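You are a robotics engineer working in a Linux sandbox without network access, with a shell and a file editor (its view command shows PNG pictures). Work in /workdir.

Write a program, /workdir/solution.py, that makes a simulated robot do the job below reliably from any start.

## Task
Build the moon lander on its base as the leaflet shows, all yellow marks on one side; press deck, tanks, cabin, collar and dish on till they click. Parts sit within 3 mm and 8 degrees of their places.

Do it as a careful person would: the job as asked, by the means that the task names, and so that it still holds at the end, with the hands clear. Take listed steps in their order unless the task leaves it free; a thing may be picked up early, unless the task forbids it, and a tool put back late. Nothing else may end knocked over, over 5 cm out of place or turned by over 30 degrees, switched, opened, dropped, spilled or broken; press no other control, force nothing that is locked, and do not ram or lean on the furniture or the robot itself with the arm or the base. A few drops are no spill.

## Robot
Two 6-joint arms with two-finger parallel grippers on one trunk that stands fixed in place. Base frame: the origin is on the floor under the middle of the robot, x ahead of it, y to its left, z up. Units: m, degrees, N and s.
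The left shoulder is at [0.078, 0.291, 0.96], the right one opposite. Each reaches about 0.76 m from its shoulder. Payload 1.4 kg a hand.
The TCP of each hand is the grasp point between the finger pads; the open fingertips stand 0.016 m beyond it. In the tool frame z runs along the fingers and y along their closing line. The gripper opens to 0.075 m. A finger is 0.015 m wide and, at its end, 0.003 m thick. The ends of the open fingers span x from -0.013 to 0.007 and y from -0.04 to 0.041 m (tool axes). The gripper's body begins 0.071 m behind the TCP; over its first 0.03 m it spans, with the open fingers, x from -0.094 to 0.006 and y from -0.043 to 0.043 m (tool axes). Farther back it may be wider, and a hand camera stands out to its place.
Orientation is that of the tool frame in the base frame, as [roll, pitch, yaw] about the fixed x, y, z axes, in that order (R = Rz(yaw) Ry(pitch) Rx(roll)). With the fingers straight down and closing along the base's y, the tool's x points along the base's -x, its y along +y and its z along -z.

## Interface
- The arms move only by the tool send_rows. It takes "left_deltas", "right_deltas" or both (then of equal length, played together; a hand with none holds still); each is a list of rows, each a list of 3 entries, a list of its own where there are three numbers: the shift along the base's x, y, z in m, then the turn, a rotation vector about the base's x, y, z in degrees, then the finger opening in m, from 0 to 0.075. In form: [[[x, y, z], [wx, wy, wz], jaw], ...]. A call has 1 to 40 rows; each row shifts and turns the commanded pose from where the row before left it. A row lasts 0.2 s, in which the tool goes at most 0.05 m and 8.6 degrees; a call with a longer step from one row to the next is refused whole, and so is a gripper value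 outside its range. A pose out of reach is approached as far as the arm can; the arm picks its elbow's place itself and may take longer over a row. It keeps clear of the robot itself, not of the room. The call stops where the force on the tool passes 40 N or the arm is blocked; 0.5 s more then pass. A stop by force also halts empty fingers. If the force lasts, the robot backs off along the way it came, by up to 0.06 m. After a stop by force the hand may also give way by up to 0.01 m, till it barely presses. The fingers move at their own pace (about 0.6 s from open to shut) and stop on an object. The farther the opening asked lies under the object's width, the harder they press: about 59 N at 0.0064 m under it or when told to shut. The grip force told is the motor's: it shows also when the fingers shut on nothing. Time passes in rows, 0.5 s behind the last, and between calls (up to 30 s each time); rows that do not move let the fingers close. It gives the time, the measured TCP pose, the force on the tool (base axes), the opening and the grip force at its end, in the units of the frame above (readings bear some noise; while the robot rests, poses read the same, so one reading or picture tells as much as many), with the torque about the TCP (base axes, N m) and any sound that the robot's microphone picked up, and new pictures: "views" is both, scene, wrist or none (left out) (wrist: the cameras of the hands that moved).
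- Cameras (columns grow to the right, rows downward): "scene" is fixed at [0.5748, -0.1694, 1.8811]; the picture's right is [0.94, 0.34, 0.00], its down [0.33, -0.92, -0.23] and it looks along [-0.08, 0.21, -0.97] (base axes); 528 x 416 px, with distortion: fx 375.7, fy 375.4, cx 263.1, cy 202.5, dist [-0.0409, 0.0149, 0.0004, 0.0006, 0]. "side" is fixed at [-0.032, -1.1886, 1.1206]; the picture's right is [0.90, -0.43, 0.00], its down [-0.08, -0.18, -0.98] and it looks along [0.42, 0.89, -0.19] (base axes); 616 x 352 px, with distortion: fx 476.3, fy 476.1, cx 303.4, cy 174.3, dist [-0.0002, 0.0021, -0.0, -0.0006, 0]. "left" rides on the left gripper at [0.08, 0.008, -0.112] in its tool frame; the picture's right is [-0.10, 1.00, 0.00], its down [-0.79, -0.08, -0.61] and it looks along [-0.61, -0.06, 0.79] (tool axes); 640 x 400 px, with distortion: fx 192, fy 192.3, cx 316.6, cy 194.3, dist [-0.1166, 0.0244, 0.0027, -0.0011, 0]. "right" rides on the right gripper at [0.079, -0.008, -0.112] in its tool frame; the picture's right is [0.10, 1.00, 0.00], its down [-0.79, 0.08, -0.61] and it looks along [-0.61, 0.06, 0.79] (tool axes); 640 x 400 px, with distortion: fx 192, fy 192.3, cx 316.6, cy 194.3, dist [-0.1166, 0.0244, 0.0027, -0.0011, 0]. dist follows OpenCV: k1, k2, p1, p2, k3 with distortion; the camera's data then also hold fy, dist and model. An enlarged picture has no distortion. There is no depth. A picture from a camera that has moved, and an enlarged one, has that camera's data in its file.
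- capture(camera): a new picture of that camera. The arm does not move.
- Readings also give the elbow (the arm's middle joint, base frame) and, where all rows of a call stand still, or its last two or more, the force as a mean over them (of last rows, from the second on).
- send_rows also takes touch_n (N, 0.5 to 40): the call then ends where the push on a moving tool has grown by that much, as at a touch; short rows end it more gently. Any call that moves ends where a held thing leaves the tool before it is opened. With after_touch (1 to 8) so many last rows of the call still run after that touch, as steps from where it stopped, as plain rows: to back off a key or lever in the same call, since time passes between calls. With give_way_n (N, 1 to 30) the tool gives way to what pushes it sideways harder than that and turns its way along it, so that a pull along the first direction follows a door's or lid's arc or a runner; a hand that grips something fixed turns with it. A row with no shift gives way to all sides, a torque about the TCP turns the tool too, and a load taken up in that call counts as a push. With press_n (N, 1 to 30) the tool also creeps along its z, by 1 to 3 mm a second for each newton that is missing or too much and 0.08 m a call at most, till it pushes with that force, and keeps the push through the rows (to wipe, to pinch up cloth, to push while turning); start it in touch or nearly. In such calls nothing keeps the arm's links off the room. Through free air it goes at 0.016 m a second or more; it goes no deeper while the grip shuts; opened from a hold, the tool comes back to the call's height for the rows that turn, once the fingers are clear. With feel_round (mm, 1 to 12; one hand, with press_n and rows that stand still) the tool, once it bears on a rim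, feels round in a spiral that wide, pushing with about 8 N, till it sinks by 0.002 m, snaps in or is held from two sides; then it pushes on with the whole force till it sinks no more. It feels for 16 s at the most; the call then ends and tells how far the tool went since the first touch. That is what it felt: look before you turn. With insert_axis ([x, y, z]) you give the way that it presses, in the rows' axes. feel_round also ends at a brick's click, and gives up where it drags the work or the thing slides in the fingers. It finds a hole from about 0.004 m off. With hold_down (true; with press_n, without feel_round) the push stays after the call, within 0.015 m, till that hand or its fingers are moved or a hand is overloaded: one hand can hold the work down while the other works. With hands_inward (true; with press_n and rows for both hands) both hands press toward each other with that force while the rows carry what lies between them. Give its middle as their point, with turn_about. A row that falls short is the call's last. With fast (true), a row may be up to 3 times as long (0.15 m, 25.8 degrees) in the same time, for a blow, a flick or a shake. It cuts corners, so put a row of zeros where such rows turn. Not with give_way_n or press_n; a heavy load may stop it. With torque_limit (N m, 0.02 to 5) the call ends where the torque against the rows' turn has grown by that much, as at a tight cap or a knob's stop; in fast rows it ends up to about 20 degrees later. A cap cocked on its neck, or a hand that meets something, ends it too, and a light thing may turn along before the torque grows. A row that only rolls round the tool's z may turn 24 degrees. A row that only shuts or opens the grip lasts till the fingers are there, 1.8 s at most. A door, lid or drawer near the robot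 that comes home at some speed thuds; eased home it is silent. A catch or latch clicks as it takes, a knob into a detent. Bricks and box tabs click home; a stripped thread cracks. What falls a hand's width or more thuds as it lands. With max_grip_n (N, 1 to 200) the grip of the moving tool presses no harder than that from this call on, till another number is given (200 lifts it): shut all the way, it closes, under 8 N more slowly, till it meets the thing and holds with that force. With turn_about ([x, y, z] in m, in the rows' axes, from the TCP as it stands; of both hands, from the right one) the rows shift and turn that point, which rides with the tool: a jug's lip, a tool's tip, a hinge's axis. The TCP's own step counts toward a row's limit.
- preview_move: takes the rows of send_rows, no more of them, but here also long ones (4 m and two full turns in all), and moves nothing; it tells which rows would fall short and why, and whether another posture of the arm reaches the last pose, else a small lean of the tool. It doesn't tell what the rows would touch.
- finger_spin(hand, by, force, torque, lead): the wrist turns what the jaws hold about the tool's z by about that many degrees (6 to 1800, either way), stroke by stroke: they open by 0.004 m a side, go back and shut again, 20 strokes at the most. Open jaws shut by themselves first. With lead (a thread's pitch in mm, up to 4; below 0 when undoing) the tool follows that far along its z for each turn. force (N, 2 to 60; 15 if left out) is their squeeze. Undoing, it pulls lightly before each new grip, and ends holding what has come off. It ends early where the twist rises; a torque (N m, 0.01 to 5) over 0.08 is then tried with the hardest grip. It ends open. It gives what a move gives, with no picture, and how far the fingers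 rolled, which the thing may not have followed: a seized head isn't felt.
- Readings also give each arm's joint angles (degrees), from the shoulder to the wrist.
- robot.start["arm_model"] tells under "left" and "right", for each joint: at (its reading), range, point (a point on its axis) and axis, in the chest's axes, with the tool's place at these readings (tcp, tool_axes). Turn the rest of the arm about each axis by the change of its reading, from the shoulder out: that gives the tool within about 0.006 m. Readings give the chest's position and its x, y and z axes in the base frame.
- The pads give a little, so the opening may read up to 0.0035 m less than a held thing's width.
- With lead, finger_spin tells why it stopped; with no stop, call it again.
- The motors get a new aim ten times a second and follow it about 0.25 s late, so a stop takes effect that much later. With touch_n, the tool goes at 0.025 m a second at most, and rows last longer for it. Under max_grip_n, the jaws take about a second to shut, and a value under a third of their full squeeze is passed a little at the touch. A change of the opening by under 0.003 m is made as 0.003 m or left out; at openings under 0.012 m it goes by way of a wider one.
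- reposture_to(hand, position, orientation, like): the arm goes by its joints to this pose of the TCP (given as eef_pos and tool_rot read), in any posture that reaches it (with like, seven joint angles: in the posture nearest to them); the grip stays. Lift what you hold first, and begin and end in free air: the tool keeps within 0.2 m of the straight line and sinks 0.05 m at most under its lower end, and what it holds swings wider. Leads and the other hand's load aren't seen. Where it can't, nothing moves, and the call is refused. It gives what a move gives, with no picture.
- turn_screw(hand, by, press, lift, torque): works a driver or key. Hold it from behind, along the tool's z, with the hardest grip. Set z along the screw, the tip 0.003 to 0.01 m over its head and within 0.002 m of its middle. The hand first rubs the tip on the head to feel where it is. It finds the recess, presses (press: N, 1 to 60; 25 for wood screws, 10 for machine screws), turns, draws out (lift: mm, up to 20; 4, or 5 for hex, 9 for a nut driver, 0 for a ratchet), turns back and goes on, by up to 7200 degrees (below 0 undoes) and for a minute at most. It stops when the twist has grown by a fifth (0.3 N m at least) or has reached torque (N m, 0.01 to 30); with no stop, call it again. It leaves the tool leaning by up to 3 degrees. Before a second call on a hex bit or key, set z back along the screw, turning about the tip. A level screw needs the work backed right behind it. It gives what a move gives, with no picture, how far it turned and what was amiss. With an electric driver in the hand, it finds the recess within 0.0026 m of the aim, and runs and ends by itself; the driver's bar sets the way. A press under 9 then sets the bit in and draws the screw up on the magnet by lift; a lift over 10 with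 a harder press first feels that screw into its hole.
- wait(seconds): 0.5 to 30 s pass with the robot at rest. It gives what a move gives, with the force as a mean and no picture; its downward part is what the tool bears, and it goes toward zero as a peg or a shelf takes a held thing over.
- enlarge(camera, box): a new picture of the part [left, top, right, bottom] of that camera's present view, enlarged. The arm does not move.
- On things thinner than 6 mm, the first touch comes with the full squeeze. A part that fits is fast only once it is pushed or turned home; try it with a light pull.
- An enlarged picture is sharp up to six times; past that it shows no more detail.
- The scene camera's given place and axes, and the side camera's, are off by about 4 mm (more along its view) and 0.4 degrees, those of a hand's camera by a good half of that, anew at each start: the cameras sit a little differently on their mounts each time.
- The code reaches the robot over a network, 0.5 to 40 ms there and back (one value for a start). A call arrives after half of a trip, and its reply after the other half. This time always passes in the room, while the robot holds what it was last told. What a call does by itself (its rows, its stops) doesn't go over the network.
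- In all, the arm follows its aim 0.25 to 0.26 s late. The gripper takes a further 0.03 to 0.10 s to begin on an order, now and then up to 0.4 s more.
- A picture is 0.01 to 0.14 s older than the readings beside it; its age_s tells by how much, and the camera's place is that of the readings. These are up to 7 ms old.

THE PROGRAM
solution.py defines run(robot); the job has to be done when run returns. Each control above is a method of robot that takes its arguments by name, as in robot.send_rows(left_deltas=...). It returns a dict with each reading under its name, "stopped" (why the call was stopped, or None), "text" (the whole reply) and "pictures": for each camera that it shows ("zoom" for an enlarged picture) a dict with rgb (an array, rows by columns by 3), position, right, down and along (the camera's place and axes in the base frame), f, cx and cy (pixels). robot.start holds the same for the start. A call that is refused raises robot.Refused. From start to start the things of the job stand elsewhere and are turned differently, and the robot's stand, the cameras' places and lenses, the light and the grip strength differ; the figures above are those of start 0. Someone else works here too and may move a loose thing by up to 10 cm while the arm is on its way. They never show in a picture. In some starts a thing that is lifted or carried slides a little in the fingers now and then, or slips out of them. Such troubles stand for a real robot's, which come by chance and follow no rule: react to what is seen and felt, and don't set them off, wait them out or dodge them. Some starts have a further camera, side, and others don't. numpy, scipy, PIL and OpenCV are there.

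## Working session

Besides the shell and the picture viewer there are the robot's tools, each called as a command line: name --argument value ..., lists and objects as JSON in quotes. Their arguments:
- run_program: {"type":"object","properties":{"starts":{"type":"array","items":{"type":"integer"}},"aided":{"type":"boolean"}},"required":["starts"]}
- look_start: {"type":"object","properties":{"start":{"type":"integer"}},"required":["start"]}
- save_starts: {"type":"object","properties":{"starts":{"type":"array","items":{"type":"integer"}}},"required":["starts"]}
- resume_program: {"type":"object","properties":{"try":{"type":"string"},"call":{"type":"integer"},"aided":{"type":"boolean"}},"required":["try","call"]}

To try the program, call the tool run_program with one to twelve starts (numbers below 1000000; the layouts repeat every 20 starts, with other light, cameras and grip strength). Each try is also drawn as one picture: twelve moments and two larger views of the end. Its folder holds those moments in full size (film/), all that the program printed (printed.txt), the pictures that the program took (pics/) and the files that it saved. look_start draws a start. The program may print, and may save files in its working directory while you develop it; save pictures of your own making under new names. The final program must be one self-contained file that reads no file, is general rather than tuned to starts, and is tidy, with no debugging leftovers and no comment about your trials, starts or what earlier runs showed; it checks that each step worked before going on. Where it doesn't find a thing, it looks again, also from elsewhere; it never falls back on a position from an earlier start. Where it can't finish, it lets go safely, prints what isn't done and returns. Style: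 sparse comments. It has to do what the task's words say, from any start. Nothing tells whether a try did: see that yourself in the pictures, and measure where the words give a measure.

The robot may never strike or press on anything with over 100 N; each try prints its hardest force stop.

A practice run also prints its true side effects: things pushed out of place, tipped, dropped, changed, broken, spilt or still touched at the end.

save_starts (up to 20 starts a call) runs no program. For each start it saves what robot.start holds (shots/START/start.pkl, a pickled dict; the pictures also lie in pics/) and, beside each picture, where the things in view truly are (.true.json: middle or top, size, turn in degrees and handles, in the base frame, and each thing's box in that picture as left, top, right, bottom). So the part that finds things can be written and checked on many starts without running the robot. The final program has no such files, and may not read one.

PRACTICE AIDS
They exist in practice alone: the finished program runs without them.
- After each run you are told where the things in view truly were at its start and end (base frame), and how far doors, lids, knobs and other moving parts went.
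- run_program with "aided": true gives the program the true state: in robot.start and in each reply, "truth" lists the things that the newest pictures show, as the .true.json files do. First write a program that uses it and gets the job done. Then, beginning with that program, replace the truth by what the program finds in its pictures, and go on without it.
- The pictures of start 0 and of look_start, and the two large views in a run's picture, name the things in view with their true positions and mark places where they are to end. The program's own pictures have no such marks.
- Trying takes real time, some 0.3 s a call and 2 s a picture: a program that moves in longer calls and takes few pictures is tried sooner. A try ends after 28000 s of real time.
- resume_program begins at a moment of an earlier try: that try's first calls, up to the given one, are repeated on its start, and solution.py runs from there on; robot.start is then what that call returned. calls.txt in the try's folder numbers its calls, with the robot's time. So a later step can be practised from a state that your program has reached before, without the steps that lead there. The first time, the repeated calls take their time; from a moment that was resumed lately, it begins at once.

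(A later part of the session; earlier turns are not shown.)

```bash
cd /workdir && cat src/c_models.py src/c_parts.py
```

```text
# ---------------------------------------------------------------- the kit, in mm
# A part's origin is the mouth of its socket, z points up and its yellow mark faces -x.

def line(*points):
    return np.array(points, float)


def mat_shape():
    s = Shape(3.0)
    s.block("mat", 160, 400, -2, 0)
    s.block("wood", 160, 400, -9, -2)
    for y in range(-380, 381, 20):
        y += (-0.15, 0.16, -0.31, 0, 0.31)[y // 20 % 5]
        s.mark(line((-140, y, 0), (140, y, 0)), EZ, kind=Shape.RIDGE, closed=False)
    for x in range(-140, 141, 20):
        s.mark(line((x, -380, 0), (x, 380, 0)), EZ, kind=Shape.RIDGE, closed=False)
    s.mark(rect(6.7, 57.4, 0, -149.6, 323.2), EZ, "label")
    return s.finish()


def base_shape():
    s = Shape(1.5)
    s.block("dark", 97.4, 94.8, 0, 12.5, x=-6.4)
    s.block("moon", 89.5, 91.8, 12.5, 15.3, x=-0.7)
    s.lathe("dark", (13, 15.3), (13, 23.6))
    s.lathe("dark", (8.95, 23.6), (8.95, 55.9), (8, 57.8))
    s.block("dark", 4, 6, 57.8, 73.7, chamfer=1.1)
    s.block("dark", 3, 6, 15.3, 21.4, x=-77, chamfer=0.9)
    s.mark(rect(5.1, 35.2, 12.6, -97.1), EZ, "yellow")
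    return s.finish()


def rack_shape():
    s = Shape(1.5)
    s.block("wood", 9.9, 89.9, 0, 53.8)
    for y in (-72, -24, 24, 72):
        s.block("wood", 2.8, 2.8, 53.8, 60, y=y, chamfer=0.7)
    return s.finish()


def bell_shape():
    s = Shape()
    s.lathe("dark", (25.1, 0), (24.7, 5.3))
    s.lathe("dark", (23.5, 5.3), (22, 11))
    s.lathe("dark", (20.8, 11), (15.1, 24))
    s.lathe("chrome", (15.1, 24), (15.1, 33.7))
    s.mark(ring(9.45, 33.7), EZ)
    return s.finish()


def tank_shape(colour):
    s = Shape()
    s.lathe(colour, (10.9, 0), (12.75, 2.5), (13.08, 3.3), (13.08, 20.5), (12.57, 22), (10.74, 25), (7.77, 27), (3, 28))
    s.band("chrome", 13.08, 10.8, 13.9)
    s.mark(ring(4.3, 0), -EZ)
    return s.finish()


def collar_shape():
    s = Shape()
    s.lathe("copper", (14.1, 0), (14.1, 13.15))
    s.lathe("chrome", (3, 13.15), (3, 19.9), (2.04, 21.2), n=16)
    s.band("dark", 14.1, 3.86, 5.82)
    s.mark(ring(4.3, 0), -EZ, "dark")
    return s.finish()


def dish_shape():
    s = Shape()
    s.lathe("chrome", (10, 0), (10, 12))
    s.lathe("white", (10, 12), (18.5, 15.6), (19.1, 25.1))
    s.mark(ring(17.5, 25.1), EZ)
    return s.finish()


def rover_shape():
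    s = Shape()
    s.block("white", 17, 8, 0, 17.7)
    for x, side in itertools.product((-11, 0, 11), (-1, 1)):
        s.rod("dark", 4.5, (x, side * 8, 4.66), (x, side * 11.05, 4.66), 16)
    s.mark(rect(14.1, 6.6, 18.35), EZ, "red")
    return s.finish()


KNEE, ANKLE = np.array([19.15, 0, 4.75]), np.array([38.05, 0, -50])


def leg_shape():
    s = Shape()
    s.block("chrome", 7.85, 7.85, 0, 13.75, cut=1.37)
    s.mark(rect(3.5, 3.5, 13.75), EZ)
    s.mark(rect(3.5, 3.5, 0), -EZ)
    middle = KNEE + 0.52 * (ANKLE - KNEE)
    s.rod("chrome", 2.2, (7, 0, 6.5), KNEE)
    s.rod("gold", 2.96, KNEE, middle)
    s.rod("chrome", 2.03, middle, ANKLE)
    s.lathe("gold", (7.95, -54), (10, -51.1), (10, -50.3), x=ANKLE[0])
    return s.finish()


def wing_shape():
    s = Shape()
    s.block("chrome", 7.9, 8.9, 0, 13.75, cut=1.46)
    s.mark(rect(3.4, 3.4, 13.75), EZ)
    s.block("chrome", 5.1, 2.86, 0, 2.7, x=13)
    s.block("blue", 31, 21.95, 0, 2, x=49.1)
    for x in np.linspace(18.1, 80.1, 7)[1:-1]:
        s.mark(line((x, -21.95, 2), (x, 21.95, 2)), EZ, kind=Shape.RIDGE, closed=False)
    for y in (-11, 0, 11):
        s.mark(line((18.1, y, 2), (80.1, y, 2)), EZ, kind=Shape.RIDGE, closed=False)
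    return s.finish()


def deck_shape():
    s = Shape()
    corner = 1 / np.cos(np.pi / 8)
    s.lathe("gold", (61.8 * corner, 0), (61.8 * corner, 10.2), n=8, phase=0.5)
    s.lathe("grey", (61.3 * corner, 10.2), (61.3 * corner, 12.1), n=8, phase=0.5)
    s.block("dark", 16.9, 16.9, 12.1, 41.75, cut=3)
    s.block("dark", 4, 7, 41.75, 51, chamfer=1.2)
    for k, colour in enumerate(("white", "orange") * 2):
        x, y, _ = turn(EZ, 90 * k) @ [40, 0, 0]
        s.lathe(colour, (4, 12.1), (4, 18.7), (2.77, 19.9), n=16, x=x, y=y)
        s.mark(ring(8.9, 12.2, 24, x, y), EZ, colour)
        s.block("chrome", 3.03, 3.03, 12.1, 21.7, x=52, chamfer=0.9, spin=45 + 90 * k)
    s.mark(rect(2.9, 15.9, 12.2, -58), EZ, "yellow")
    return s.finish()


def cabin_shape():
    s = Shape()
    corner = 1 / np.cos(np.pi / 12)
    s.lathe("cream", (27.1 * corner, 0), (27.1 * corner, 23.9), (17.07 * corner, 40), n=12, phase=0.5)
    s.lathe("cream", (4.1, 40), (4.1, 45.3), (2.8, 46.85), n=16)
    s.block("dark", 6.9, 56, 0, 4.76)
    for y in (-41.05, 41.05):
        s.block("dark", 3, 3, 4.76, 16, y=y, chamfer=0.9)
    window = line((-24.9, -4, 27.7), (-24.9, 4, 27.7), (-20.2, 4, 35.3), (-20.2, -4, 35.3))
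    for a in (-30, 0, 30):
        s.mark(spun(window, a), spun(line(-0.85, 0, 0.53), a), "dark")
    s.mark(line((-27.3, -6, 2.2), (-27.3, 6, 2.2), (-27.3, 6, 20.3), (-27.3, -6, 20.3)), -EX, "yellow")
    return s.finish()


# ---------------------------------------------------------------- the hand and its grips, in tool axes

FINGER = line((16, -4.7, 2.9, 0), (-10.6, -29.7, 7.5, 0.8), (-36, -58, 18, 3.1), (-47, -80, 22, 4), (-59, -94, 22, 4.5))
PAD, EYE = line((-1, 0, 10), (80, 0, -112)) * MM
WIDEST = 0.075


def finger_shape(side):
    s = Shape()
    rings = [line((6.7, 0, z), (6.7, side * thick, z), (back, side * thick, z), (back, side * recess, z))[::side]
             for z, back, thick, recess in FINGER]
    for upper, lower in zip(rings[1:], rings):
        s.loft("dark", upper, lower, creases=False)
    return s.finish()


def palm_shape():
    s = Shape(5.0)
    s.block("dark", 52, 48, -88, -56, x=-44)
    s.lathe("dark", (36, -230), (36, -88), n=8, x=-44)
    return s.finish()


def camera_shape():
    s = Shape(5.0)
    s.block("dark", 44, 6, -131, -119, x=36)
    s.block("dark", 13, 21, -137, -111, x=89)
    return s.finish()


def link_shape():
    s = Shape(100.0)
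    s.lathe("white", (30, -62), (65, -27), (65, 27), (30, 62), n=10)
    return s.finish()


def hand_balls():
    """Balls that fill the hand: centre, radius and the side to which each moves with the opening."""
    balls, z = [], 14.6
    while z > -52:
        back, thick = (np.interp(-z, -FINGER[:, 0], FINGER[:, k]) for k in (1, 2))
        r = thick / 2
        for x, side in itertools.product(np.linspace(back + r, 6.7 - r, int((6.7 - back) / (1.9 * r)) + 2), (-1, 1)):
            balls.append((x, side * r, z, r, side))
        z -= 1.6 * r
    balls += [(x, y, -70, 17, 0) for x in (-82, -56, -31, -6) for y in (-33, -11, 11, 33)]
    balls += [(-90, 11 * side, -54, 7, side) for side in (-1, 1)]
    balls += [(x, 0, -125, 9, 0) for x in (0, 20, 40, 60)] + [(89, y, -124, 17, 0) for y in (-8, 8)]
    balls += [(-44, 0, -110, 34, 0), (-44, 0, -170, 56, 0)]
    balls = np.array(balls)
    return balls[:, :3] * MM, balls[:, 3] * MM, balls[:, 4]


FINGERS = {side: finger_shape(side) for side in (-1, 1)}
PALM, CAMERA, LINK = palm_shape(), camera_shape(), link_shape()
BALLS, RADII, SIDES = hand_balls()


def hand_shapes(T, opening):
    return [(shape, T @ frame(p=side * opening / 2 * EY)) for side, shape in FINGERS.items()] + [(PALM, T), (CAMERA, T)]


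def hand_at(T, opening, some=slice(None)):
    """Centres of the hand's balls for tool poses T."""
    local = BALLS[some] + np.asarray(opening)[..., None, None] / 2 * SIDES[some, None] * EY
    return local @ np.swapaxes(T[..., :3, :3], -1, -2) + T[..., None, :3, 3]


@dataclass
class Grip:
    """The tool's pose in a part's axes; a firm grip is one with which the part can be fitted."""
    T: np.ndarray
    width: float
    cost: float = 0.0
    firm: bool = True

    @property
    def least(self):
        """The least opening that can be read while the part is held."""
        return max(self.width - 0.0045, 0.0003)

    def tipped(self, degrees):
        """The tool's poses when it is tipped about the line between its pads."""
        return self.T @ frame(turn(EY, degrees), PAD) @ frame(p=-PAD)


def leaning(closing, down, lean):
    return turn(closing, -lean) @ np.stack([np.cross(closing, down), closing, down], 1)


LEANS = (-30, -20, -10, 0, 8, 16, 23, 29, 35, 40, 45, 50)
STEEP = (-135, -120, -105, -90, -75, -62, -52, -44, -37, 58, 68, 79, 90, 105, 120, 135)


def grips_from_above(width, headings, floors, leans=LEANS, cost=0.0, back=0.0):
    """Grips across the part's axis with the fingertips down to each floor; higher floors cost more."""
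    grips = []
    for spin, (k, floor), lean in itertools.product(headings, enumerate(floors), leans):
        R = leaning(turn(EZ, spin) @ EY, -EZ, lean)
        tips = (line((6.7, 0, 16), (-4.7, 0, 16)) * MM - PAD) @ R[2]
        T = frame(R, turn(EZ, spin) @ [-back * MM, 0, floor * MM - tips.min()] - R @ PAD)
        grips.append(Grip(T, width * MM, cost + 0.4 * k + min(((lean - 15) / 45) ** 2, 2), abs(lean) < 60))
    return grips


def grips_around(centre, closing, down, width, leans, cost=0.0, firm=False):
    """Grips at a point, with the hand either way round."""
    grips = []
    for side, lean in itertools.product((1, -1), leans):
        R = leaning(side * unit(closing), unit(down), lean)
        grips.append(Grip(frame(R, np.multiply(centre, MM) - R @ PAD), width * MM, cost + ((lean - 10) / 45) ** 2, firm))
    return grips


def across(centre, width, axis=EZ, count=6):
    """Ways to pinch a round piece."""
    return [(centre, swing(EZ, axis) @ turn(EZ, 180 * k / count) @ EY, width) for k in range(count)]


def leg_pinches():
    strut = [across(KNEE + share * (ANKLE - KNEE), width, ANKLE - KNEE) for share, width in ((0.3, 5.9), (0.68, 4.1))]
    return sum(strut, [((0, 0, 6.9), EY, 15.7), ((0, 0, 6.9), EZ, 13.75)] + across(ANKLE - EZ, 20))


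def leg_grips():
    strut = unit(ANKLE - KNEE)
    grips = grips_from_above(15.7, (0, 180), (3,))
    grips += grips_from_above(20.2, (45, 135, 225, 315), (3,), LEANS[6:], 1.5)
    grips += grips_from_above(15.7, (90, 270), (7,), LEANS[8:], 2.0, 3.4)
    grips += grips_around((0, 1, 6.9), EZ, -EY, 13.75, (0, 15, 30, 42), 0.3)
    for (share, width), roll in itertools.product(((0.3, 5.9), (0.68, 4.1)), (0, 20, -20, 60, 120, 180, -60, -90, 90)):
        down = turn(strut, roll) @ -EY
        grips += grips_around(KNEE + share * (ANKLE - KNEE) - 1.5 * down, np.cross(down, strut), down, width,
                              (-15, 5, 25, 40) if abs(roll) <= 20 else (5, 30), 0.5 * (roll != 0))
    return grips


def wing_grips():
    grips = grips_from_above(17.8, (0, 180), (3,))
    grips += grips_from_above(21.8, (45, 135, 225, 315), (5,), LEANS[6:], 1.5, 2.5)
    grips += grips_from_above(15.8, (90, 270), (6,), LEANS[7:], 1.0, 3.5)
    for side in (-1, 1):
        grips += grips_around((36, -13 * side, 1), EZ, (-0.4, side, 0), 2, (-15, 10), 1.5, True)
    return grips


# ---------------------------------------------------------------- parts and their places

@dataclass(eq=False)
class Kind:
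    """A sort of part: the ways round it fits, what carries it, its seats there and the height of their peg.
    Where its grips are of no use, it is pinched from any side: at a point, along a line, over a width."""
    name: str
    shape: Shape
    ways: int
    carrier: str
    seats: list
    peg: float
    clicks: bool
    grips: list
    pinches: list
    rests: list = field(default_factory=lambda: [np.eye(3)])

    @property
    def round(self):
        return self.ways > 2

    @property
    def marked(self):
        return self.name in ("deck", "cabin")

    @property
    def spins(self):
        return frame(turn(EZ, np.arange(self.ways) * 360 / self.ways))

    def spare_grips(self):
        return [Grip(frame(R, np.multiply(centre, MM) - R @ (PAD + off * MM)), width * MM, 2 + norm(off) / 5, False)
                for centre, closing, width in self.pinches for side in (1, -1) for off in line((0, 0, 0), (0, 0, 2.5), (4.5, 0, 1))
                for R in leaning(side * closing, swing(EZ, closing) @ EX, np.arange(0, 360, 10))]


def seat(z, out=0, spin=0):
    return frame(turn(EZ, spin)) @ frame(p=np.array([out, 0, z]) * MM)


def tank_kind(colour, spin):
    grips = grips_from_above(26.1, (0,), (4, 9, 13)) + grips_from_above(26.1, (0,), (5,), STEEP)
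    grips += grips_around((0, 0, 14), EZ, EX, 28, (0,), 1.5)
    return Kind(colour + " tank", tank_shape(colour), 24, "deck", [seat(11.9, 40, spin + a) for a in (0, 180)],
                8 * MM, True, grips, [((0, 0, 13), EY, 26.1), ((0, 0, 14), EZ, 28)], [np.eye(3), turn(EY, 93)])


MAT, BASE, RACK = mat_shape(), base_shape(), rack_shape()
KINDS = {kind.name: kind for kind in (
    Kind("rover", rover_shape(), 2, "base", [frame(turn(EZ, 90), (-0.077, 0, 0.016))], 5.4 * MM, False,
         grips_from_above(34, (90,), (4, 7)) + grips_from_above(16, (0,), (10.5,), cost=0.7),
         [((0, 0, 10), EX, 34), ((0, 0, 13.5), EY, 16), ((0, 0, 9), EZ, 18)]),
    Kind("bell", bell_shape(), 24, "base", [seat(24)], 49.7 * MM, False, grips_from_above(30.2, (0,), (24,)),
         [((0, 0, 29), EY, 30.2)]),
    Kind("deck", deck_shape(), 1, "base", [seat(58.3)], 15.4 * MM, True,
         grips_from_above(33.8, (0, 90, 180, 270), (22,))
         + grips_from_above(43.6, (45, 135, 225, 315), (22,), LEANS[5:], 2.0), across((0, 0, 32), 33.8, count=2)),
    Kind("leg", leg_shape(), 1, "deck", [seat(12.1, 52, a) for a in (45, 135, 225, 315)], 9.6 * MM, False,
         leg_grips(), leg_pinches(), [turn(EX, 91.5), np.eye(3)]),
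    tank_kind("white", 0),
    tank_kind("orange", 90),
    Kind("cabin", cabin_shape(), 1, "deck", [seat(41.75)], 9.25 * MM, True,
         grips_from_above(54.2, [a for a in range(0, 360, 30) if a % 180], (8, 14), LEANS[2:]),
         across((0, 0, 20), 54.2, count=12)),
    Kind("wing", wing_shape(), 1, "cabin", [seat(4.76, 41.05, a) for a in (90, 270)], 11.2 * MM, False,
         wing_grips(), [((0, 0, 7), EY, 17.8), ((0, 0, 7), EZ, 13.75)]),
    Kind("collar", collar_shape(), 24, "cabin", [seat(40)], 6.85 * MM, True,
         grips_from_above(28.2, (0,), (2.5,), LEANS + STEEP), [((0, 0, 7), EY, 28.2)]),
    Kind("dish", dish_shape(), 24, "collar", [seat(13.15)], 8.05 * MM, True, grips_from_above(38, (0,), (11,), LEANS + STEEP),
         [((0, 0, 19), EY, 38), ((0, 0, 6), EY, 20)], [np.eye(3), turn(EY, 61)]))}
FIXTURES = Kind("base", BASE, 1, "", [], 0, False, [], []), Kind("rack", RACK, 2, "", [], 0, False, [], [])
STEPS = (("rover", "bell"), ("deck",), ("leg",), ("white tank", "orange tank"), ("cabin",), ("wing",), ("collar",),
         ("dish",))
```

```bash
cd /workdir && cp -r src src_019 && cat ed.py dev.py && grep -n "in_place" src/*.py
```

```text
def sub(f,a,b,n=1):
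    f='/workdir/'+f;s=open(f).read(); assert s.count(a)==1 or n!=1 and s.count(a),(f,s.count(a),a); open(f,'w').write(s.replace(a,b))
def func(f,name,new):
    """replace def/method `name` (up to the next def/class/decorator at the same or lower indent)"""
    import re
    f='/workdir/'+f;s=open(f).read();ms=list(re.finditer(rf'^( *)def {name}\(',s,re.M));assert len(ms)==1,(name,len(ms));m=ms[0];k=len(m[1])
    e=re.compile(rf'\n+(?= {{0,{k}}}[^ \n)])').search(s,m.end());end=e.start() if e else len(s.rstrip('\n'))
    open(f,'w').write(s[:m.start()]+new.strip('\n')+s[end:])
import glob,pickle,sys,time,os,json
for _k in('OMP_NUM_THREADS','OPENBLAS_NUM_THREADS'): os.environ[_k]='1'
from PIL import Image
for _f in sorted(glob.glob('/workdir/src/*.py')): exec(compile(open(_f).read(),_f,'exec'))
np.set_printoptions(precision=4,suppress=True,linewidth=200)
def load(name):
    d=pickle.load(open(name+'.pkl','rb'));d['rgb']=np.array(Image.open(name+'.png').convert('RGB'));return d
def overlay(view,items,others=(),scale=1,gain=1.4,col=(255,0,255),spacing=3):
    im=cv2.resize(np.clip(view.rgb*float(gain),0,255).astype(np.uint8),None,fx=scale,fy=scale,interpolation=cv2.INTER_CUBIC)
    for it in items:
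        sh,T=it[:2]
        k,uv,n=visible_edges(view,sh,T,[o for o in others if o[1] is not T],spacing/scale)
        for u in np.round((uv+.5)*scale-.5).astype(int): im[u[1],u[0]]=it[2] if len(it)>2 else col
    return im
def montage(ims,out,cols=2):
    h=max(i.shape[0] for i in ims);w=max(i.shape[1] for i in ims);rows=-(-len(ims)//cols)
    M=np.zeros((h*rows,w*cols,3),np.uint8)
    for j,im in enumerate(ims): M[j//cols*h:j//cols*h+im.shape[0],j%cols*w:j%cols*w+im.shape[1]]=im
    Image.fromarray(M).save(out)

TRUE={'engine bell':'bell','landing leg':'leg','solar wing':'wing','moon rover':'rover','descent deck':'deck','orange lander tank':'orange tank','white lander tank':'white tank','crew cabin':'cabin','docking collar':'collar','dish antenna':'dish'}
def true_part(t):
    k=KINDS[TRUE[t['name']]]
    R=turn(EZ,t['yaw']+(90 if k.name in('deck','cabin') else 0))@turn(EX,t['tilt'])
    return Thing(k.shape,frame(R,np.array(t['centre'])-R@k.shape.centre),k)
def mat_at(s):
    c={12:(.466,-.10),14:(.465,.08),17:(.413,-.03)}.get(s%20) or pickle.load(open('/workdir/mats.pkl','rb'))[s%20][:2,3]
    return frame(p=[*c,.749])
def true_world(s):
    from tr import truth
    M=mat_at(s);w=World(Thing(MAT,M),Thing(BASE,M@frame(p=[.03,0,0])),Thing(RACK,M@frame(p=[.115,-.27,0])))
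    w.parts=[true_part(t) for t in truth(s%20)]
    w.clutter=[box_thing((0,-.3,0),(.01,.25,.25),M@frame(turn(EY,35),[.19,0,-.009]))]
    return w

cv2.setNumThreads(1)
class LOG: f=None;t=0;n=0;t0=time.time()
def log(*a):
    if LOG.f: print(f'{LOG.t:6.1f}',*a,file=LOG.f,flush=True)
def start_log(): LOG.f=open('out.txt','w');os.makedirs('dbg',exist_ok=True)
def log_reply(arm,r):
    LOG.t=r.get('time_s',LOG.t);ex=[l for l in r['text'].split('\n') if not l.startswith(("stops so far",'left_','right_','chest','time_s','left joints allow','right joints allow','truth'))]
    if arm in('capture','enlarge'): ex=[l for l in ex if 'heard' in l]
    if ex or r.get('stopped'): log('  REPLY',arm,r.get('stopped'),ex)
def keep(obj,name):
    for v in (obj if isinstance(obj,(list,tuple)) else obj.values() if isinstance(obj,dict) else [obj]):
        if isinstance(v,View): v.blurs={}
    pickle.dump(obj,open(name,'wb'))

NAMES={MAT:'mat',BASE:'base',RACK:'rack',PALM:'palm',CAMERA:'camera',FINGERS[1]:'f1',FINGERS[-1]:'f-1',**{k.shape:n for n,k in KINDS.items()}}
SHAPES={n:s for s,n in NAMES.items()}
def log_fit(sights,prior,root,best):
    if not LOG.f or 'judged' in (sys._getframe(2).f_code.co_name,): return
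    LOG.n+=1;d=between(prior,best.T);nm=lambda L:[(NAMES[s],T,g) for s,T,g in L if s in NAMES]
    log(f'  fit#{LOG.n}','+'.join(NAMES[s.shape] for s in sights),'cam' if sights[0].T is not None else 'obj',f'score {best.score:.2f} n {best.count} strain {best.strain:.1f}',np.round(d[:3]/MM,1),np.round(np.degrees(d[3:]),1))
    views=list({id(s.view):s.view for s in sights}.values())
    if views[0].size[0]>700: return
    S=[(views.index(s.view),NAMES[s.shape],nm(s.others),s.T,s.spacing) for s in sights]
    V=[dict(png=cv2.imencode('.webp',v.rgb,[cv2.IMWRITE_WEBP_QUALITY,97])[1],f=v.f,c=v.c,dist=v.dist,T=v.T,size=v.size,given=v.given,riders=nm(v.riders)) for v in views]
    pickle.dump((V,S,prior,root,best.T),open(f'dbg/{LOG.n}.pkl','wb'))
def load_fit(run,n):
    V,S,prior,root,X=pickle.load(open(glob.glob(f'/workdir/runs/{run}*/dbg/{n}.pkl')[0],'rb'));views=[];un=lambda L:[(SHAPES[s],T,g) for s,T,g in L]
    for d in V:
        v=View.__new__(View);v.__dict__.update(d);v.rgb=cv2.imdecode(d['png'],1);v.blurs={};v.riders=un(d['riders']);views.append(v)
    return [Sight(views[i],SHAPES[n],un(o),T,sp) for i,n,o,T,sp in S],prior,root,X
def draw_fit(sights,X,gain=1.5,im=None,col=(255,0,255),which=0):
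    v=sights[which].view
    if im is None: im=np.clip(v.rgb*float(gain),0,255).astype(np.uint8)
    for s in sights:
        if s.view is v:
            for u in np.round(s.edges(X)[1]).astype(int): im[u[1]:u[1]+2,u[0]:u[0]+2]=col
    return im

def log_follow(arm,before,way,aim,motor,n,hold):
    if LOG.f:
        with open('moves.txt','a') as f: print(LOG.t,arm.side,n,hold,*np.r_[before,way,aim,motor,arm.q].round(3),file=f)
        log('  follow',arm.name,'step',np.round(motor-before,2),'miss',np.round(arm.q-motor,2))

import traceback
class _P(pickle.Pickler):
    def persistent_id(s,o):
        if isinstance(o,Shape) and o in NAMES: return ('s',NAMES[o])
        if isinstance(o,Kind): return ('k',o.name)
        if isinstance(o,Controls): return ('c','')
        if isinstance(o,Plan): return ('n','')
def checkpoint(job):
    if LOG.f:
        for a in job.arms: a.lens.rgb=None;a.lens.blurs={}
        _P(open(f'dbg/state{job.robot.calls}.pkl','wb')).dump(job)
def restore(robot,path):
    C=Controls(robot) if robot else None
    class U(pickle.Unpickler):
        def persistent_load(s,i): return SHAPES[i[1]] if i[0]=='s' else {**KINDS,**{k.name:k for k in FIXTURES}}[i[1]] if i[0]=='k' else C if i[0]=='c' else None
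    job=U(open(glob.glob(path)[0],'rb')).load()
    if isinstance(job,Job):
        job.__dict__={**dict(stuck=[],amiss=[],upset=False),**job.__dict__,'stuck':[]};job.world.__dict__.setdefault('doubted',[]);job.world.__dict__.setdefault('askew',[])
        for a in job.arms*bool(robot): a.readings=robot.start.get(a.name+'_joint angles')
    if C: C.calls=int(path.split('state')[-1][:-4])
    return job
class Abort(Exception): pass
def log_hitch(job):
    log('HITCH',' < '.join(f'{f.name}' for f in traceback.extract_tb(sys.exc_info()[2])[::-1]),sys.exc_info()[1]);LOG.h=getattr(LOG,'h',0)+1
    if LOG.h>=getattr(LOG,'maxh',6): raise Abort()
def log_survey(whole,w):
    if LOG.f:
        log('NOTE survey',len(w.loose()),'loose',[(p.kind.name,round(float(p.score),2)) for p in w.loose() if getattr(p,'score',9)<1.15]);whole.blurs={}
        cv2.imwrite(f'dbg/survey{int(LOG.t)}.jpg',overlay(whole,[(p.shape,p.T) for p in w.parts],[(t.shape,t.T,0) for t in (w.rack,w.base)],gain=1.1)[...,::-1]);whole.blurs={}
        _P(open(f'dbg/survey{int(LOG.t)}.pkl','wb')).dump(whole)
def finish(job): job.put_away();job.clear_off();print(job.left_to_do())
def dev_run(robot,state=None,maxh=6,then=None):
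    import resource
    start_log();LOG.maxh=maxh
    try:
        if state: 
            job=restore(robot,f'/workdir/runs/{state[0]}*/dbg/state{state[1]}.pkl')
            if then: then(job)
            else: job.build()
            finish(job)
        else: run(robot)
    except Abort: log("NOTE aborted")
    except Exception: log(traceback.format_exc())
    log('cpu',round(time.process_time()),'real',round(time.time()-LOG.t0),'MB',resource.getrusage(0).ru_maxrss//1024)
src/i_work.py:137:    def in_place(self, part, sights):
src/i_work.py:394:        if not kind.clicks and not self.in_place(part, self.watch(arm, part, seat)):
src/j_job.py:158:        self.amiss = [part for part in sights if not self.in_place(part, sights[part])]
```

```bash
cd /workdir && cat src/a_math.py src/d_view.py
```

```text
"""Builds the moon lander: finds every part by its shape, plans a grip, and fits it under visual control."""
import contextlib
import copy
import functools
import itertools
import re
from dataclasses import dataclass, field, replace

import cv2
import numpy as np
from scipy.optimize import least_squares
from scipy.spatial.transform import Rotation

MM = 0.001
EX, EY, EZ = np.eye(3)
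HANDS = ("left", "right")


# ---------------------------------------------------------------- frames

def unit(v):
    v = np.asarray(v, float)
    return v / np.maximum(np.linalg.norm(v, axis=-1, keepdims=True), 1e-12)


def norm(v):
    return np.linalg.norm(v, axis=-1)


def rot(vector):
    """Rotation matrices of rotation vectors in radians."""
    v = np.asarray(vector, float)
    return Rotation.from_rotvec(v.reshape(-1, 3)).as_matrix().reshape(v.shape + (3,))


def turn(axis, degrees):
    return rot(np.radians(np.asarray(degrees, float))[..., None] * axis)


def rotvec(R):
    return Rotation.from_matrix(R.reshape(-1, 3, 3)).as_rotvec().reshape(R.shape[:-1])


def frame(R=np.eye(3), p=(0, 0, 0)):
    R, p = np.asarray(R, float), np.asarray(p, float)
    T = np.zeros(np.broadcast_shapes(R.shape[:-2], p.shape[:-1]) + (4, 4))
    T[..., :3, :3], T[..., :3, 3], T[..., 3, 3] = R, p, 1
    return T


def inv(T):
    R = np.swapaxes(T[..., :3, :3], -1, -2)
    return frame(R, -(R @ T[..., :3, 3:])[..., 0])


def apply(T, points):
    return points @ np.swapaxes(T[..., :3, :3], -1, -2) + (T[..., None, :3, 3] if T.ndim > 2 else T[:3, 3])


def shifted(T, by):
    return frame(T[..., :3, :3], T[..., :3, 3] + by)


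def raised(T, by):
    return shifted(T, by * EZ)


def nudged(T, twist):
    """T shifted by twist[:3] and turned about its own origin by twist[3:], both in the outer axes."""
    return frame(rot(twist[..., 3:]) @ T[..., :3, :3], T[..., :3, 3] + twist[..., :3])


def between(A, B):
    """The twist for which nudged(A, twist) is B."""
    return np.concatenate([B[..., :3, 3] - A[..., :3, 3],
                           rotvec(B[..., :3, :3] @ np.swapaxes(A[..., :3, :3], -1, -2))], -1)


def angle(a, b):
    return np.degrees(np.arccos(np.clip(np.sum(unit(a) * unit(b), -1), -1, 1)))


def swing(a, b):
    """The smallest rotation that takes direction a to direction b."""
    axis = np.cross(a, b)
    if norm(axis) < 1e-9:
        axis = np.cross(a, EX if abs(a[0]) < 0.9 else EY)
    return turn(unit(axis), angle(a, b))


def heading(T):
    return np.degrees(np.arctan2(T[1, 0] - T[0, 1], T[0, 0] + T[1, 1]))


# ---------------------------------------------------------------- pictures and edge fitting

HALF_TURN = frame(turn(EZ, 180))


class View:
    """A picture with its camera; T takes camera axes (right, down, along) to the world."""

    def __init__(self, picture, T=None):
        self.rgb = picture["rgb"]
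        self.size = np.array(self.rgb.shape[1::-1])
        self.f = np.array([picture["f"], picture.get("fy", picture["f"])], float)
        self.c = np.array([picture["cx"], picture["cy"]], float) - 0.5
        self.dist = np.array(picture.get("dist", np.zeros(5)), float)
        u, _, vt = np.linalg.svd(np.array([picture["right"], picture["down"], picture["along"]]).T)
        self.given = frame(u @ vt, picture["position"])
        self.T = self.given if T is None else T
        self.blurs, self.riders = {}, []

    @property
    def matrix(self):
        return np.array([[self.f[0], 0, self.c[0]], [0, self.f[1], self.c[1]], [0, 0, 1]])

    def around(self, points, border):
        """The part of the view that holds the points."""
        uv = self.pixels(points)
        low = (uv.min(0) - border).clip(0, self.size - 16).astype(int)
        high = (uv.max(0) + border).clip(low + 16, self.size).astype(int)
        view = copy.copy(self)
        view.rgb, view.size, view.c, view.blurs = self.rgb[low[1]:high[1], low[0]:high[0]], high - low, self.c - low, {}
        return view

    def halved(self):
        view = copy.copy(self)
        view.size, view.f, view.c, view.blurs = self.size // 2, self.f / 2, (self.c - 0.5) / 2, {}
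        view.rgb = cv2.resize(self.rgb[:2 * view.size[1], :2 * view.size[0]], view.size.tolist(), interpolation=cv2.INTER_AREA)
        return view

    def pixels(self, points):
        local = (points - self.T[:3, 3]) @ self.T[:3, :3]
        depth = np.maximum(local[..., 2], 1e-4)
        x, y = (local[..., 0] / depth).clip(-3, 3), (local[..., 1] / depth).clip(-3, 3)
        if self.dist.any():
            k1, k2, p1, p2, k3 = self.dist
            r2 = x * x + y * y
            gain = 1 + r2 * (k1 + r2 * (k2 + r2 * k3))
            x, y = x * gain + 2 * p1 * x * y + p2 * (r2 + 2 * x * x), y * gain + p1 * (r2 + 2 * y * y) + 2 * p2 * x * y
        return np.where(local[..., 2:] > 0.005, np.stack([x, y], -1) * self.f + self.c, -1e4)

    def rays(self, pixels):
        """Directions in the camera's own axes."""
        xy = (np.asarray(pixels, float).reshape(-1, 2) - self.c) / self.f
        if self.dist.any() and len(xy):
            xy = cv2.undistortPointsIter(xy[:, None], np.eye(3), self.dist, None, None,
                                         (cv2.TERM_CRITERIA_COUNT, 20, 0))[:, 0]
        return unit(np.c_[xy, np.ones(len(xy))])

    def on_plane(self, pixels, z):
        rays = self.rays(pixels) @ self.T[:3, :3].T
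        return self.T[:3, 3] + rays * (z - self.T[2, 3]) / np.minimum(rays[:, 2:], -1e-3)

    def inside(self, pixels, border=4):
        return np.all((pixels >= border) & (pixels <= self.size - 1 - border), -1)

    def blurred(self, sigma):
        if sigma not in self.blurs:
            self.blurs[sigma] = cv2.GaussianBlur(np.log(self.rgb.astype(np.float32) + 20), (0, 0), sigma)
        return self.blurs[sigma]

    def grain(self, sigma):
        """Direction of the edges at each pixel as a doubled angle, of length 1 where they are clear."""
        if ("grain", sigma) not in self.blurs:
            if sigma:
                grain = cv2.GaussianBlur(self.grain(0), (0, 0), sigma)
            else:
                gx, gy = (cv2.Sobel(self.blurred(0.8), -1, *d, scale=1 / 4) for d in ((1, 0), (0, 1)))
                xx, xy, yy = (gx * gx).sum(2), (gx * gy).sum(2), (gy * gy).sum(2)
                grain = np.dstack([xx - yy, 2 * xy]) / (xx + yy + 0.15 ** 2)[..., None]
            self.blurs["grain", sigma] = grain
        return self.blurs["grain", sigma]


def take_picture(robot, camera, lens, points=None, margin=0.01):
    """The camera's whole view, or an enlarged one that holds the points; lens tells where they lie in it."""
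    if points is None:
        return View(robot("capture", camera=camera)["pictures"][camera])
    uv = lens.pixels(points).clip(0, lens.size)
    border = margin * lens.f[0] / norm(points.mean(0) - lens.T[:3, 3])
    half = np.clip(((np.ptp(uv, axis=0) / 2 + border) / lens.size).max(), 1 / 12, 0.45) * lens.size
    middle = ((uv.min(0) + uv.max(0)) / 2).clip(half, lens.size - half)
    box = [int(round(v)) for v in np.r_[middle - half, middle + half]]
    return View(robot("enlarge", camera=camera, box=box)["pictures"]["zoom"])


def sample(image, pixels):
    flat = np.ascontiguousarray(pixels, np.float32).reshape(-1, 2)
    rows = np.pad(flat, ((0, -len(flat) % 1024 or 1024), (0, 0))).reshape(-1, 1024, 2)
    values = cv2.remap(image, rows, None, cv2.INTER_LINEAR, borderMode=cv2.BORDER_REPLICATE)
    return values.reshape((-1,) + image.shape[2:])[:len(flat)].reshape(pixels.shape[:-1] + image.shape[2:])


def visible_edges(view, shape, T, others=(), spacing=4.0):
    """Indices, pixels and picture normals of the shape's edge points that the view should show."""
    eye = apply(inv(T), view.T[:3, 3])
    look = unit(eye - shape.points)
    a, b = np.sum(look * shape.face_a, 1), np.sum(look * shape.face_b, 1)
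    k = np.flatnonzero((a * b < 0) | ((shape.kind > 0) & (np.minimum(a, b) > 0.04)))
    uv = view.pixels(apply(T, shape.points[k]))
    along = view.pixels(apply(T, shape.points[k] + 0.1 * shape.spans[k])) - uv
    keep = view.inside(uv) & (shape.lot[k] * spacing < 10 * norm(along))
    k, uv, along = k[keep], uv[keep], unit(along[keep])
    normal = along @ [[0, 1], [-1, 0]]
    beside = view.pixels(apply(T, shape.points[k] + MM * np.cross(shape.face_a[k], unit(shape.spans[k])))) - uv
    keep = (shape.kind[k] != Shape.RIDGE) | (abs(np.sum(beside * normal, 1)) > 0.5)
    k, uv, normal = k[keep], uv[keep], normal[keep]
    keep = ~shape.hides(eye, shape.points[k] + 0.2 * MM * look[k], -0.02 * MM)
    for other, U, grow in [*others, *((other, view.T @ U, grow) for other, U, grow in view.riders)]:
        live = np.flatnonzero(keep)
        back = inv(U)
        keep[live] = ~other.hides(apply(back, view.T[:3, 3]), apply(back @ T, shape.points[k[live]]), grow)
    return k[keep], uv[keep], normal[keep]


def edge_profiles(view, uv, normal, ridge, reach):
    """Edge strength, from 0 to 1, at steps across each edge point."""
    step = 1 if reach <= 12 else 2
    offsets = np.arange(-np.ceil(reach / step) - 2, np.ceil(reach / step) + 3) * step
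    across = uv[:, None] + offsets[:, None] * normal[:, None]
    aside = 1.5 * step * normal[:, None] @ [[0, 1], [-1, 0]]
    image = view.blurred(0.8 * step)
    left, right = sample(image, across - aside), sample(image, across + aside)
    tone = (left + right + sample(image, across)) / 3
    slope = norm(tone[:, 3:-1] - tone[:, 1:-3])
    slope = np.maximum(slope - 0.5 * norm(left - right)[:, 2:-2], 0) / 0.12
    grey = tone.mean(2)
    crest = (grey[:, 2:-2] - np.maximum(grey[:, :-4], grey[:, 4:]) / 2 - (grey[:, :-4] + grey[:, 4:]) / 4) / 0.025
    strength = np.where(ridge[:, None], np.maximum(crest, 0), slope) * view.inside(across[:, 2:-2], 2)
    return offsets[2:-2], strength


@dataclass
class Matches:
    """Edge points of a shape, each with the plane through the camera on which the picture shows it."""
    view: View
    index: np.ndarray
    points: np.ndarray
    planes: np.ndarray
    weight: np.ndarray
    expected: int

    def residual(self, T, camera):
        """Misses in pixels, and their change with a twist of the shape and of the camera."""
        P = apply(T, self.points)
        offset = P - camera[:3, 3]
        m = self.planes @ camera[:3, :3].T * (self.view.f[0] / norm(offset))[:, None]
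        return np.sum(m * offset, 1), np.c_[m, np.cross(P - T[:3, 3], m)], -np.c_[m, np.cross(offset, m)]


def match_edges(view, shape, T, reach, others=(), spacing=4.0, seen=None):
    k, uv, normal = seen or visible_edges(view, shape, T, others, spacing)
    offsets, strength = edge_profiles(view, uv, normal, shape.kind[k] == Shape.RIDGE, reach + 1)
    mid = strength[:, 1:-1]
    peak = (mid >= strength[:, :-2]) & (mid > strength[:, 2:]) & (mid > 0.3)
    merit = peak * mid / (1 + mid) * np.exp(-(offsets[1:-1] / reach) ** 2)
    found = np.flatnonzero(merit.max(1, initial=0) > 0)
    best = merit[found].argmax(1) + 1
    a, b, c = (strength[found, best + i] for i in (-1, 0, 1))
    shift = offsets[best] + (offsets[1] - offsets[0]) * 0.5 * (a - c) / (a - 2 * b + c)
    at = uv[found] + shift[:, None] * normal[found]
    planes = unit(np.cross(view.rays(at), view.rays(at + normal[found] @ [[0, 1], [-1, 0]])))
    return Matches(view, k[found], shape.points[k[found]], planes, b * b / (1 + b * b), len(k))


def soft(residual, scale):
    return 1 / (1 + (residual / scale) ** 2) ** 2


@dataclass
class Sight:
    """A shape in a view. With a pose of its own it stays there, and the camera is what is sought."""
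    view: View
    shape: Shape
    others: list = field(default_factory=list)
    T: np.ndarray = None
    spacing: float = 4.0

    def place(self, X):
        if self.T is None:
            return X
        self.view.T = X
        return self.T

    def edges(self, X):
        return visible_edges(self.view, self.shape, self.place(X), self.others, self.spacing)

    def matches(self, X, reach, seen=None):
        return match_edges(self.view, self.shape, self.place(X), reach, seen=seen or self.edges(X))

    def residual(self, matches, X):
        r, by_shape, by_camera = matches.residual(self.place(X), self.view.T)
        return r, by_shape if self.T is None else by_camera

    def flow(self, X, count):
        """Some edge points, their directions, and how they move in the picture with a twist."""
        k, uv, normal = self.edges(X)
        keep = np.flatnonzero(self.shape.kind[k] != Shape.RIDGE)
        keep = keep[np.linspace(0, len(keep) - 1, min(count, len(keep))).astype(int)]
        P, uv, (nx, ny) = apply(self.place(X), self.shape.points[k[keep]]), uv[keep], normal[keep].T
        moves = np.concatenate([np.broadcast_to(np.eye(3)[:, None], (3,) + P.shape),
                                np.cross(np.eye(3)[:, None], P - X[:3, 3])]) * (1e-4 if self.T is None else -1e-4)
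        return uv, np.stack([nx * nx - ny * ny, 2 * nx * ny], 1), (self.view.pixels(P + moves) - uv) / 1e-4


def spread(shift, degrees):
    return np.diag(np.r_[np.broadcast_to(shift, 3) * MM, np.radians(np.broadcast_to(degrees, 3))])


def hinged(T, pivot, shift, degrees):
    """The spread of a pose T that may shift along, and turn about, the axes of a pivot."""
    R = pivot[:3, :3]
    return np.block([[R, np.cross(R.T, T[:3, 3] - pivot[:3, 3]).T], [0 * R, R]]) @ spread(shift, degrees)


def search(sights, X, root, keep=3):
    """The poses near X, within the spread root, at which the edges agree best with the pictures."""
    rng = np.random.default_rng(0)
    flows = [(s.view,) + s.flow(X, 160) for s in sights]
    flows = [(view, uv, way, np.tensordot(root.T, flow, 1)) for view, uv, way, flow in flows if len(uv) > 5]
    if not flows:
        return [X]
    gain = np.sqrt(max((flow ** 2).sum((0, 2)).mean() for *_, flow in flows))
    tries = rng.normal(size=(2000, root.shape[1])) * rng.uniform(0.3, 1.5, (2000, 1))
    for blur in [b for b in (8, 4, 2) if b < gain / 2.5] + [1]:
        for _ in range(2):
            merit = sum(np.einsum("tpc,pc->t", sample(view.grain(blur), uv + np.tensordot(tries, flow, 1)), way)
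                        for view, uv, way, flow in flows)
            merit = merit / max(merit.max(), 1e-6) - 0.008 * (tries ** 2).sum(1)
            best = tries[np.argsort(-merit)[:40]]
            step = rng.normal(size=(15,) + best.shape) * min(1.2 * blur / gain, 0.5) * rng.uniform(0.3, 2, (15, 40, 1))
            tries = np.vstack([best, (best + step).reshape(-1, best.shape[1])])
    chosen = []
    for t in best:
        if len(chosen) < keep and all(max(norm(np.tensordot(t - u, f[3], 1)).mean() for f in flows) > 3 for u in chosen):
            chosen.append(t)
    return [nudged(X, root @ t) for t in chosen]


@dataclass
class Fit:
    T: np.ndarray
    score: float
    count: int
    cov: np.ndarray
    strain: float

    @property
    def support(self):
        """Grows with the edges that are found, and shrinks with those that are missing."""
        return self.count * (self.score - 0.3)


def refine(sights, X, prior, root, reaches=(6, 3, 2)):
    """Moves X till the edges lie on those of the pictures; root spans what may differ from the prior pose."""
    back = np.linalg.pinv(root)
    H = np.eye(root.shape[1])
    for reach in reaches:
        matches = [s.matches(X, reach) for s in sights]
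        for _ in range(4):
            z = back @ between(prior, X)
            H, g = np.eye(len(z)), z.copy()
            for s, m in zip(sights, matches):
                r, J = s.residual(m, X)
                J, w = J @ root, m.weight * soft(r, 0.6 * reach) * 0.5
                H, g = H + (J.T * w) @ J, g + (J.T * w) @ r
            X = nudged(prior, root @ (z - np.linalg.solve(H, g)))
    good = sum((m.weight * soft(s.residual(m, X)[0], 2.0)).sum() for s, m in zip(sights, matches))
    count = sum(m.expected for m in matches)
    z = back @ between(prior, X)
    return Fit(X, good / max(count, 30), count, root @ np.linalg.inv(H) @ root.T, float(z @ z))


def fit(sights, prior, root, keep=3):
    fits = [refine(sights, X, prior, root) for X in search(sights, prior, root, keep)]
    best = max(fits, key=lambda f: f.score - 0.002 * f.strain)
    for s in sights:
        s.place(best.T)
    log_fit(sights, prior, root, best)  #DEV
    return best


def seek(sights, prior, root):
    """A fit that looks farther afield where the first one is not convincing."""
    found = fit(sights, prior, root)
    if found.score < 0.5:
        found = max(found, fit(sights, prior, 2.5 * root), key=lambda f: f.score - 0.03 * (f is not found))
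    return found


def reversed_marks(sights, T):
    """Whether the marks of a shape that is otherwise alike on both sides show it turned half round."""
    this, other = (refine(sights, X, X, spread(0.3, 0.3), (2,)) for X in (T, T @ HALF_TURN))
    return other.support > this.support + 5
```

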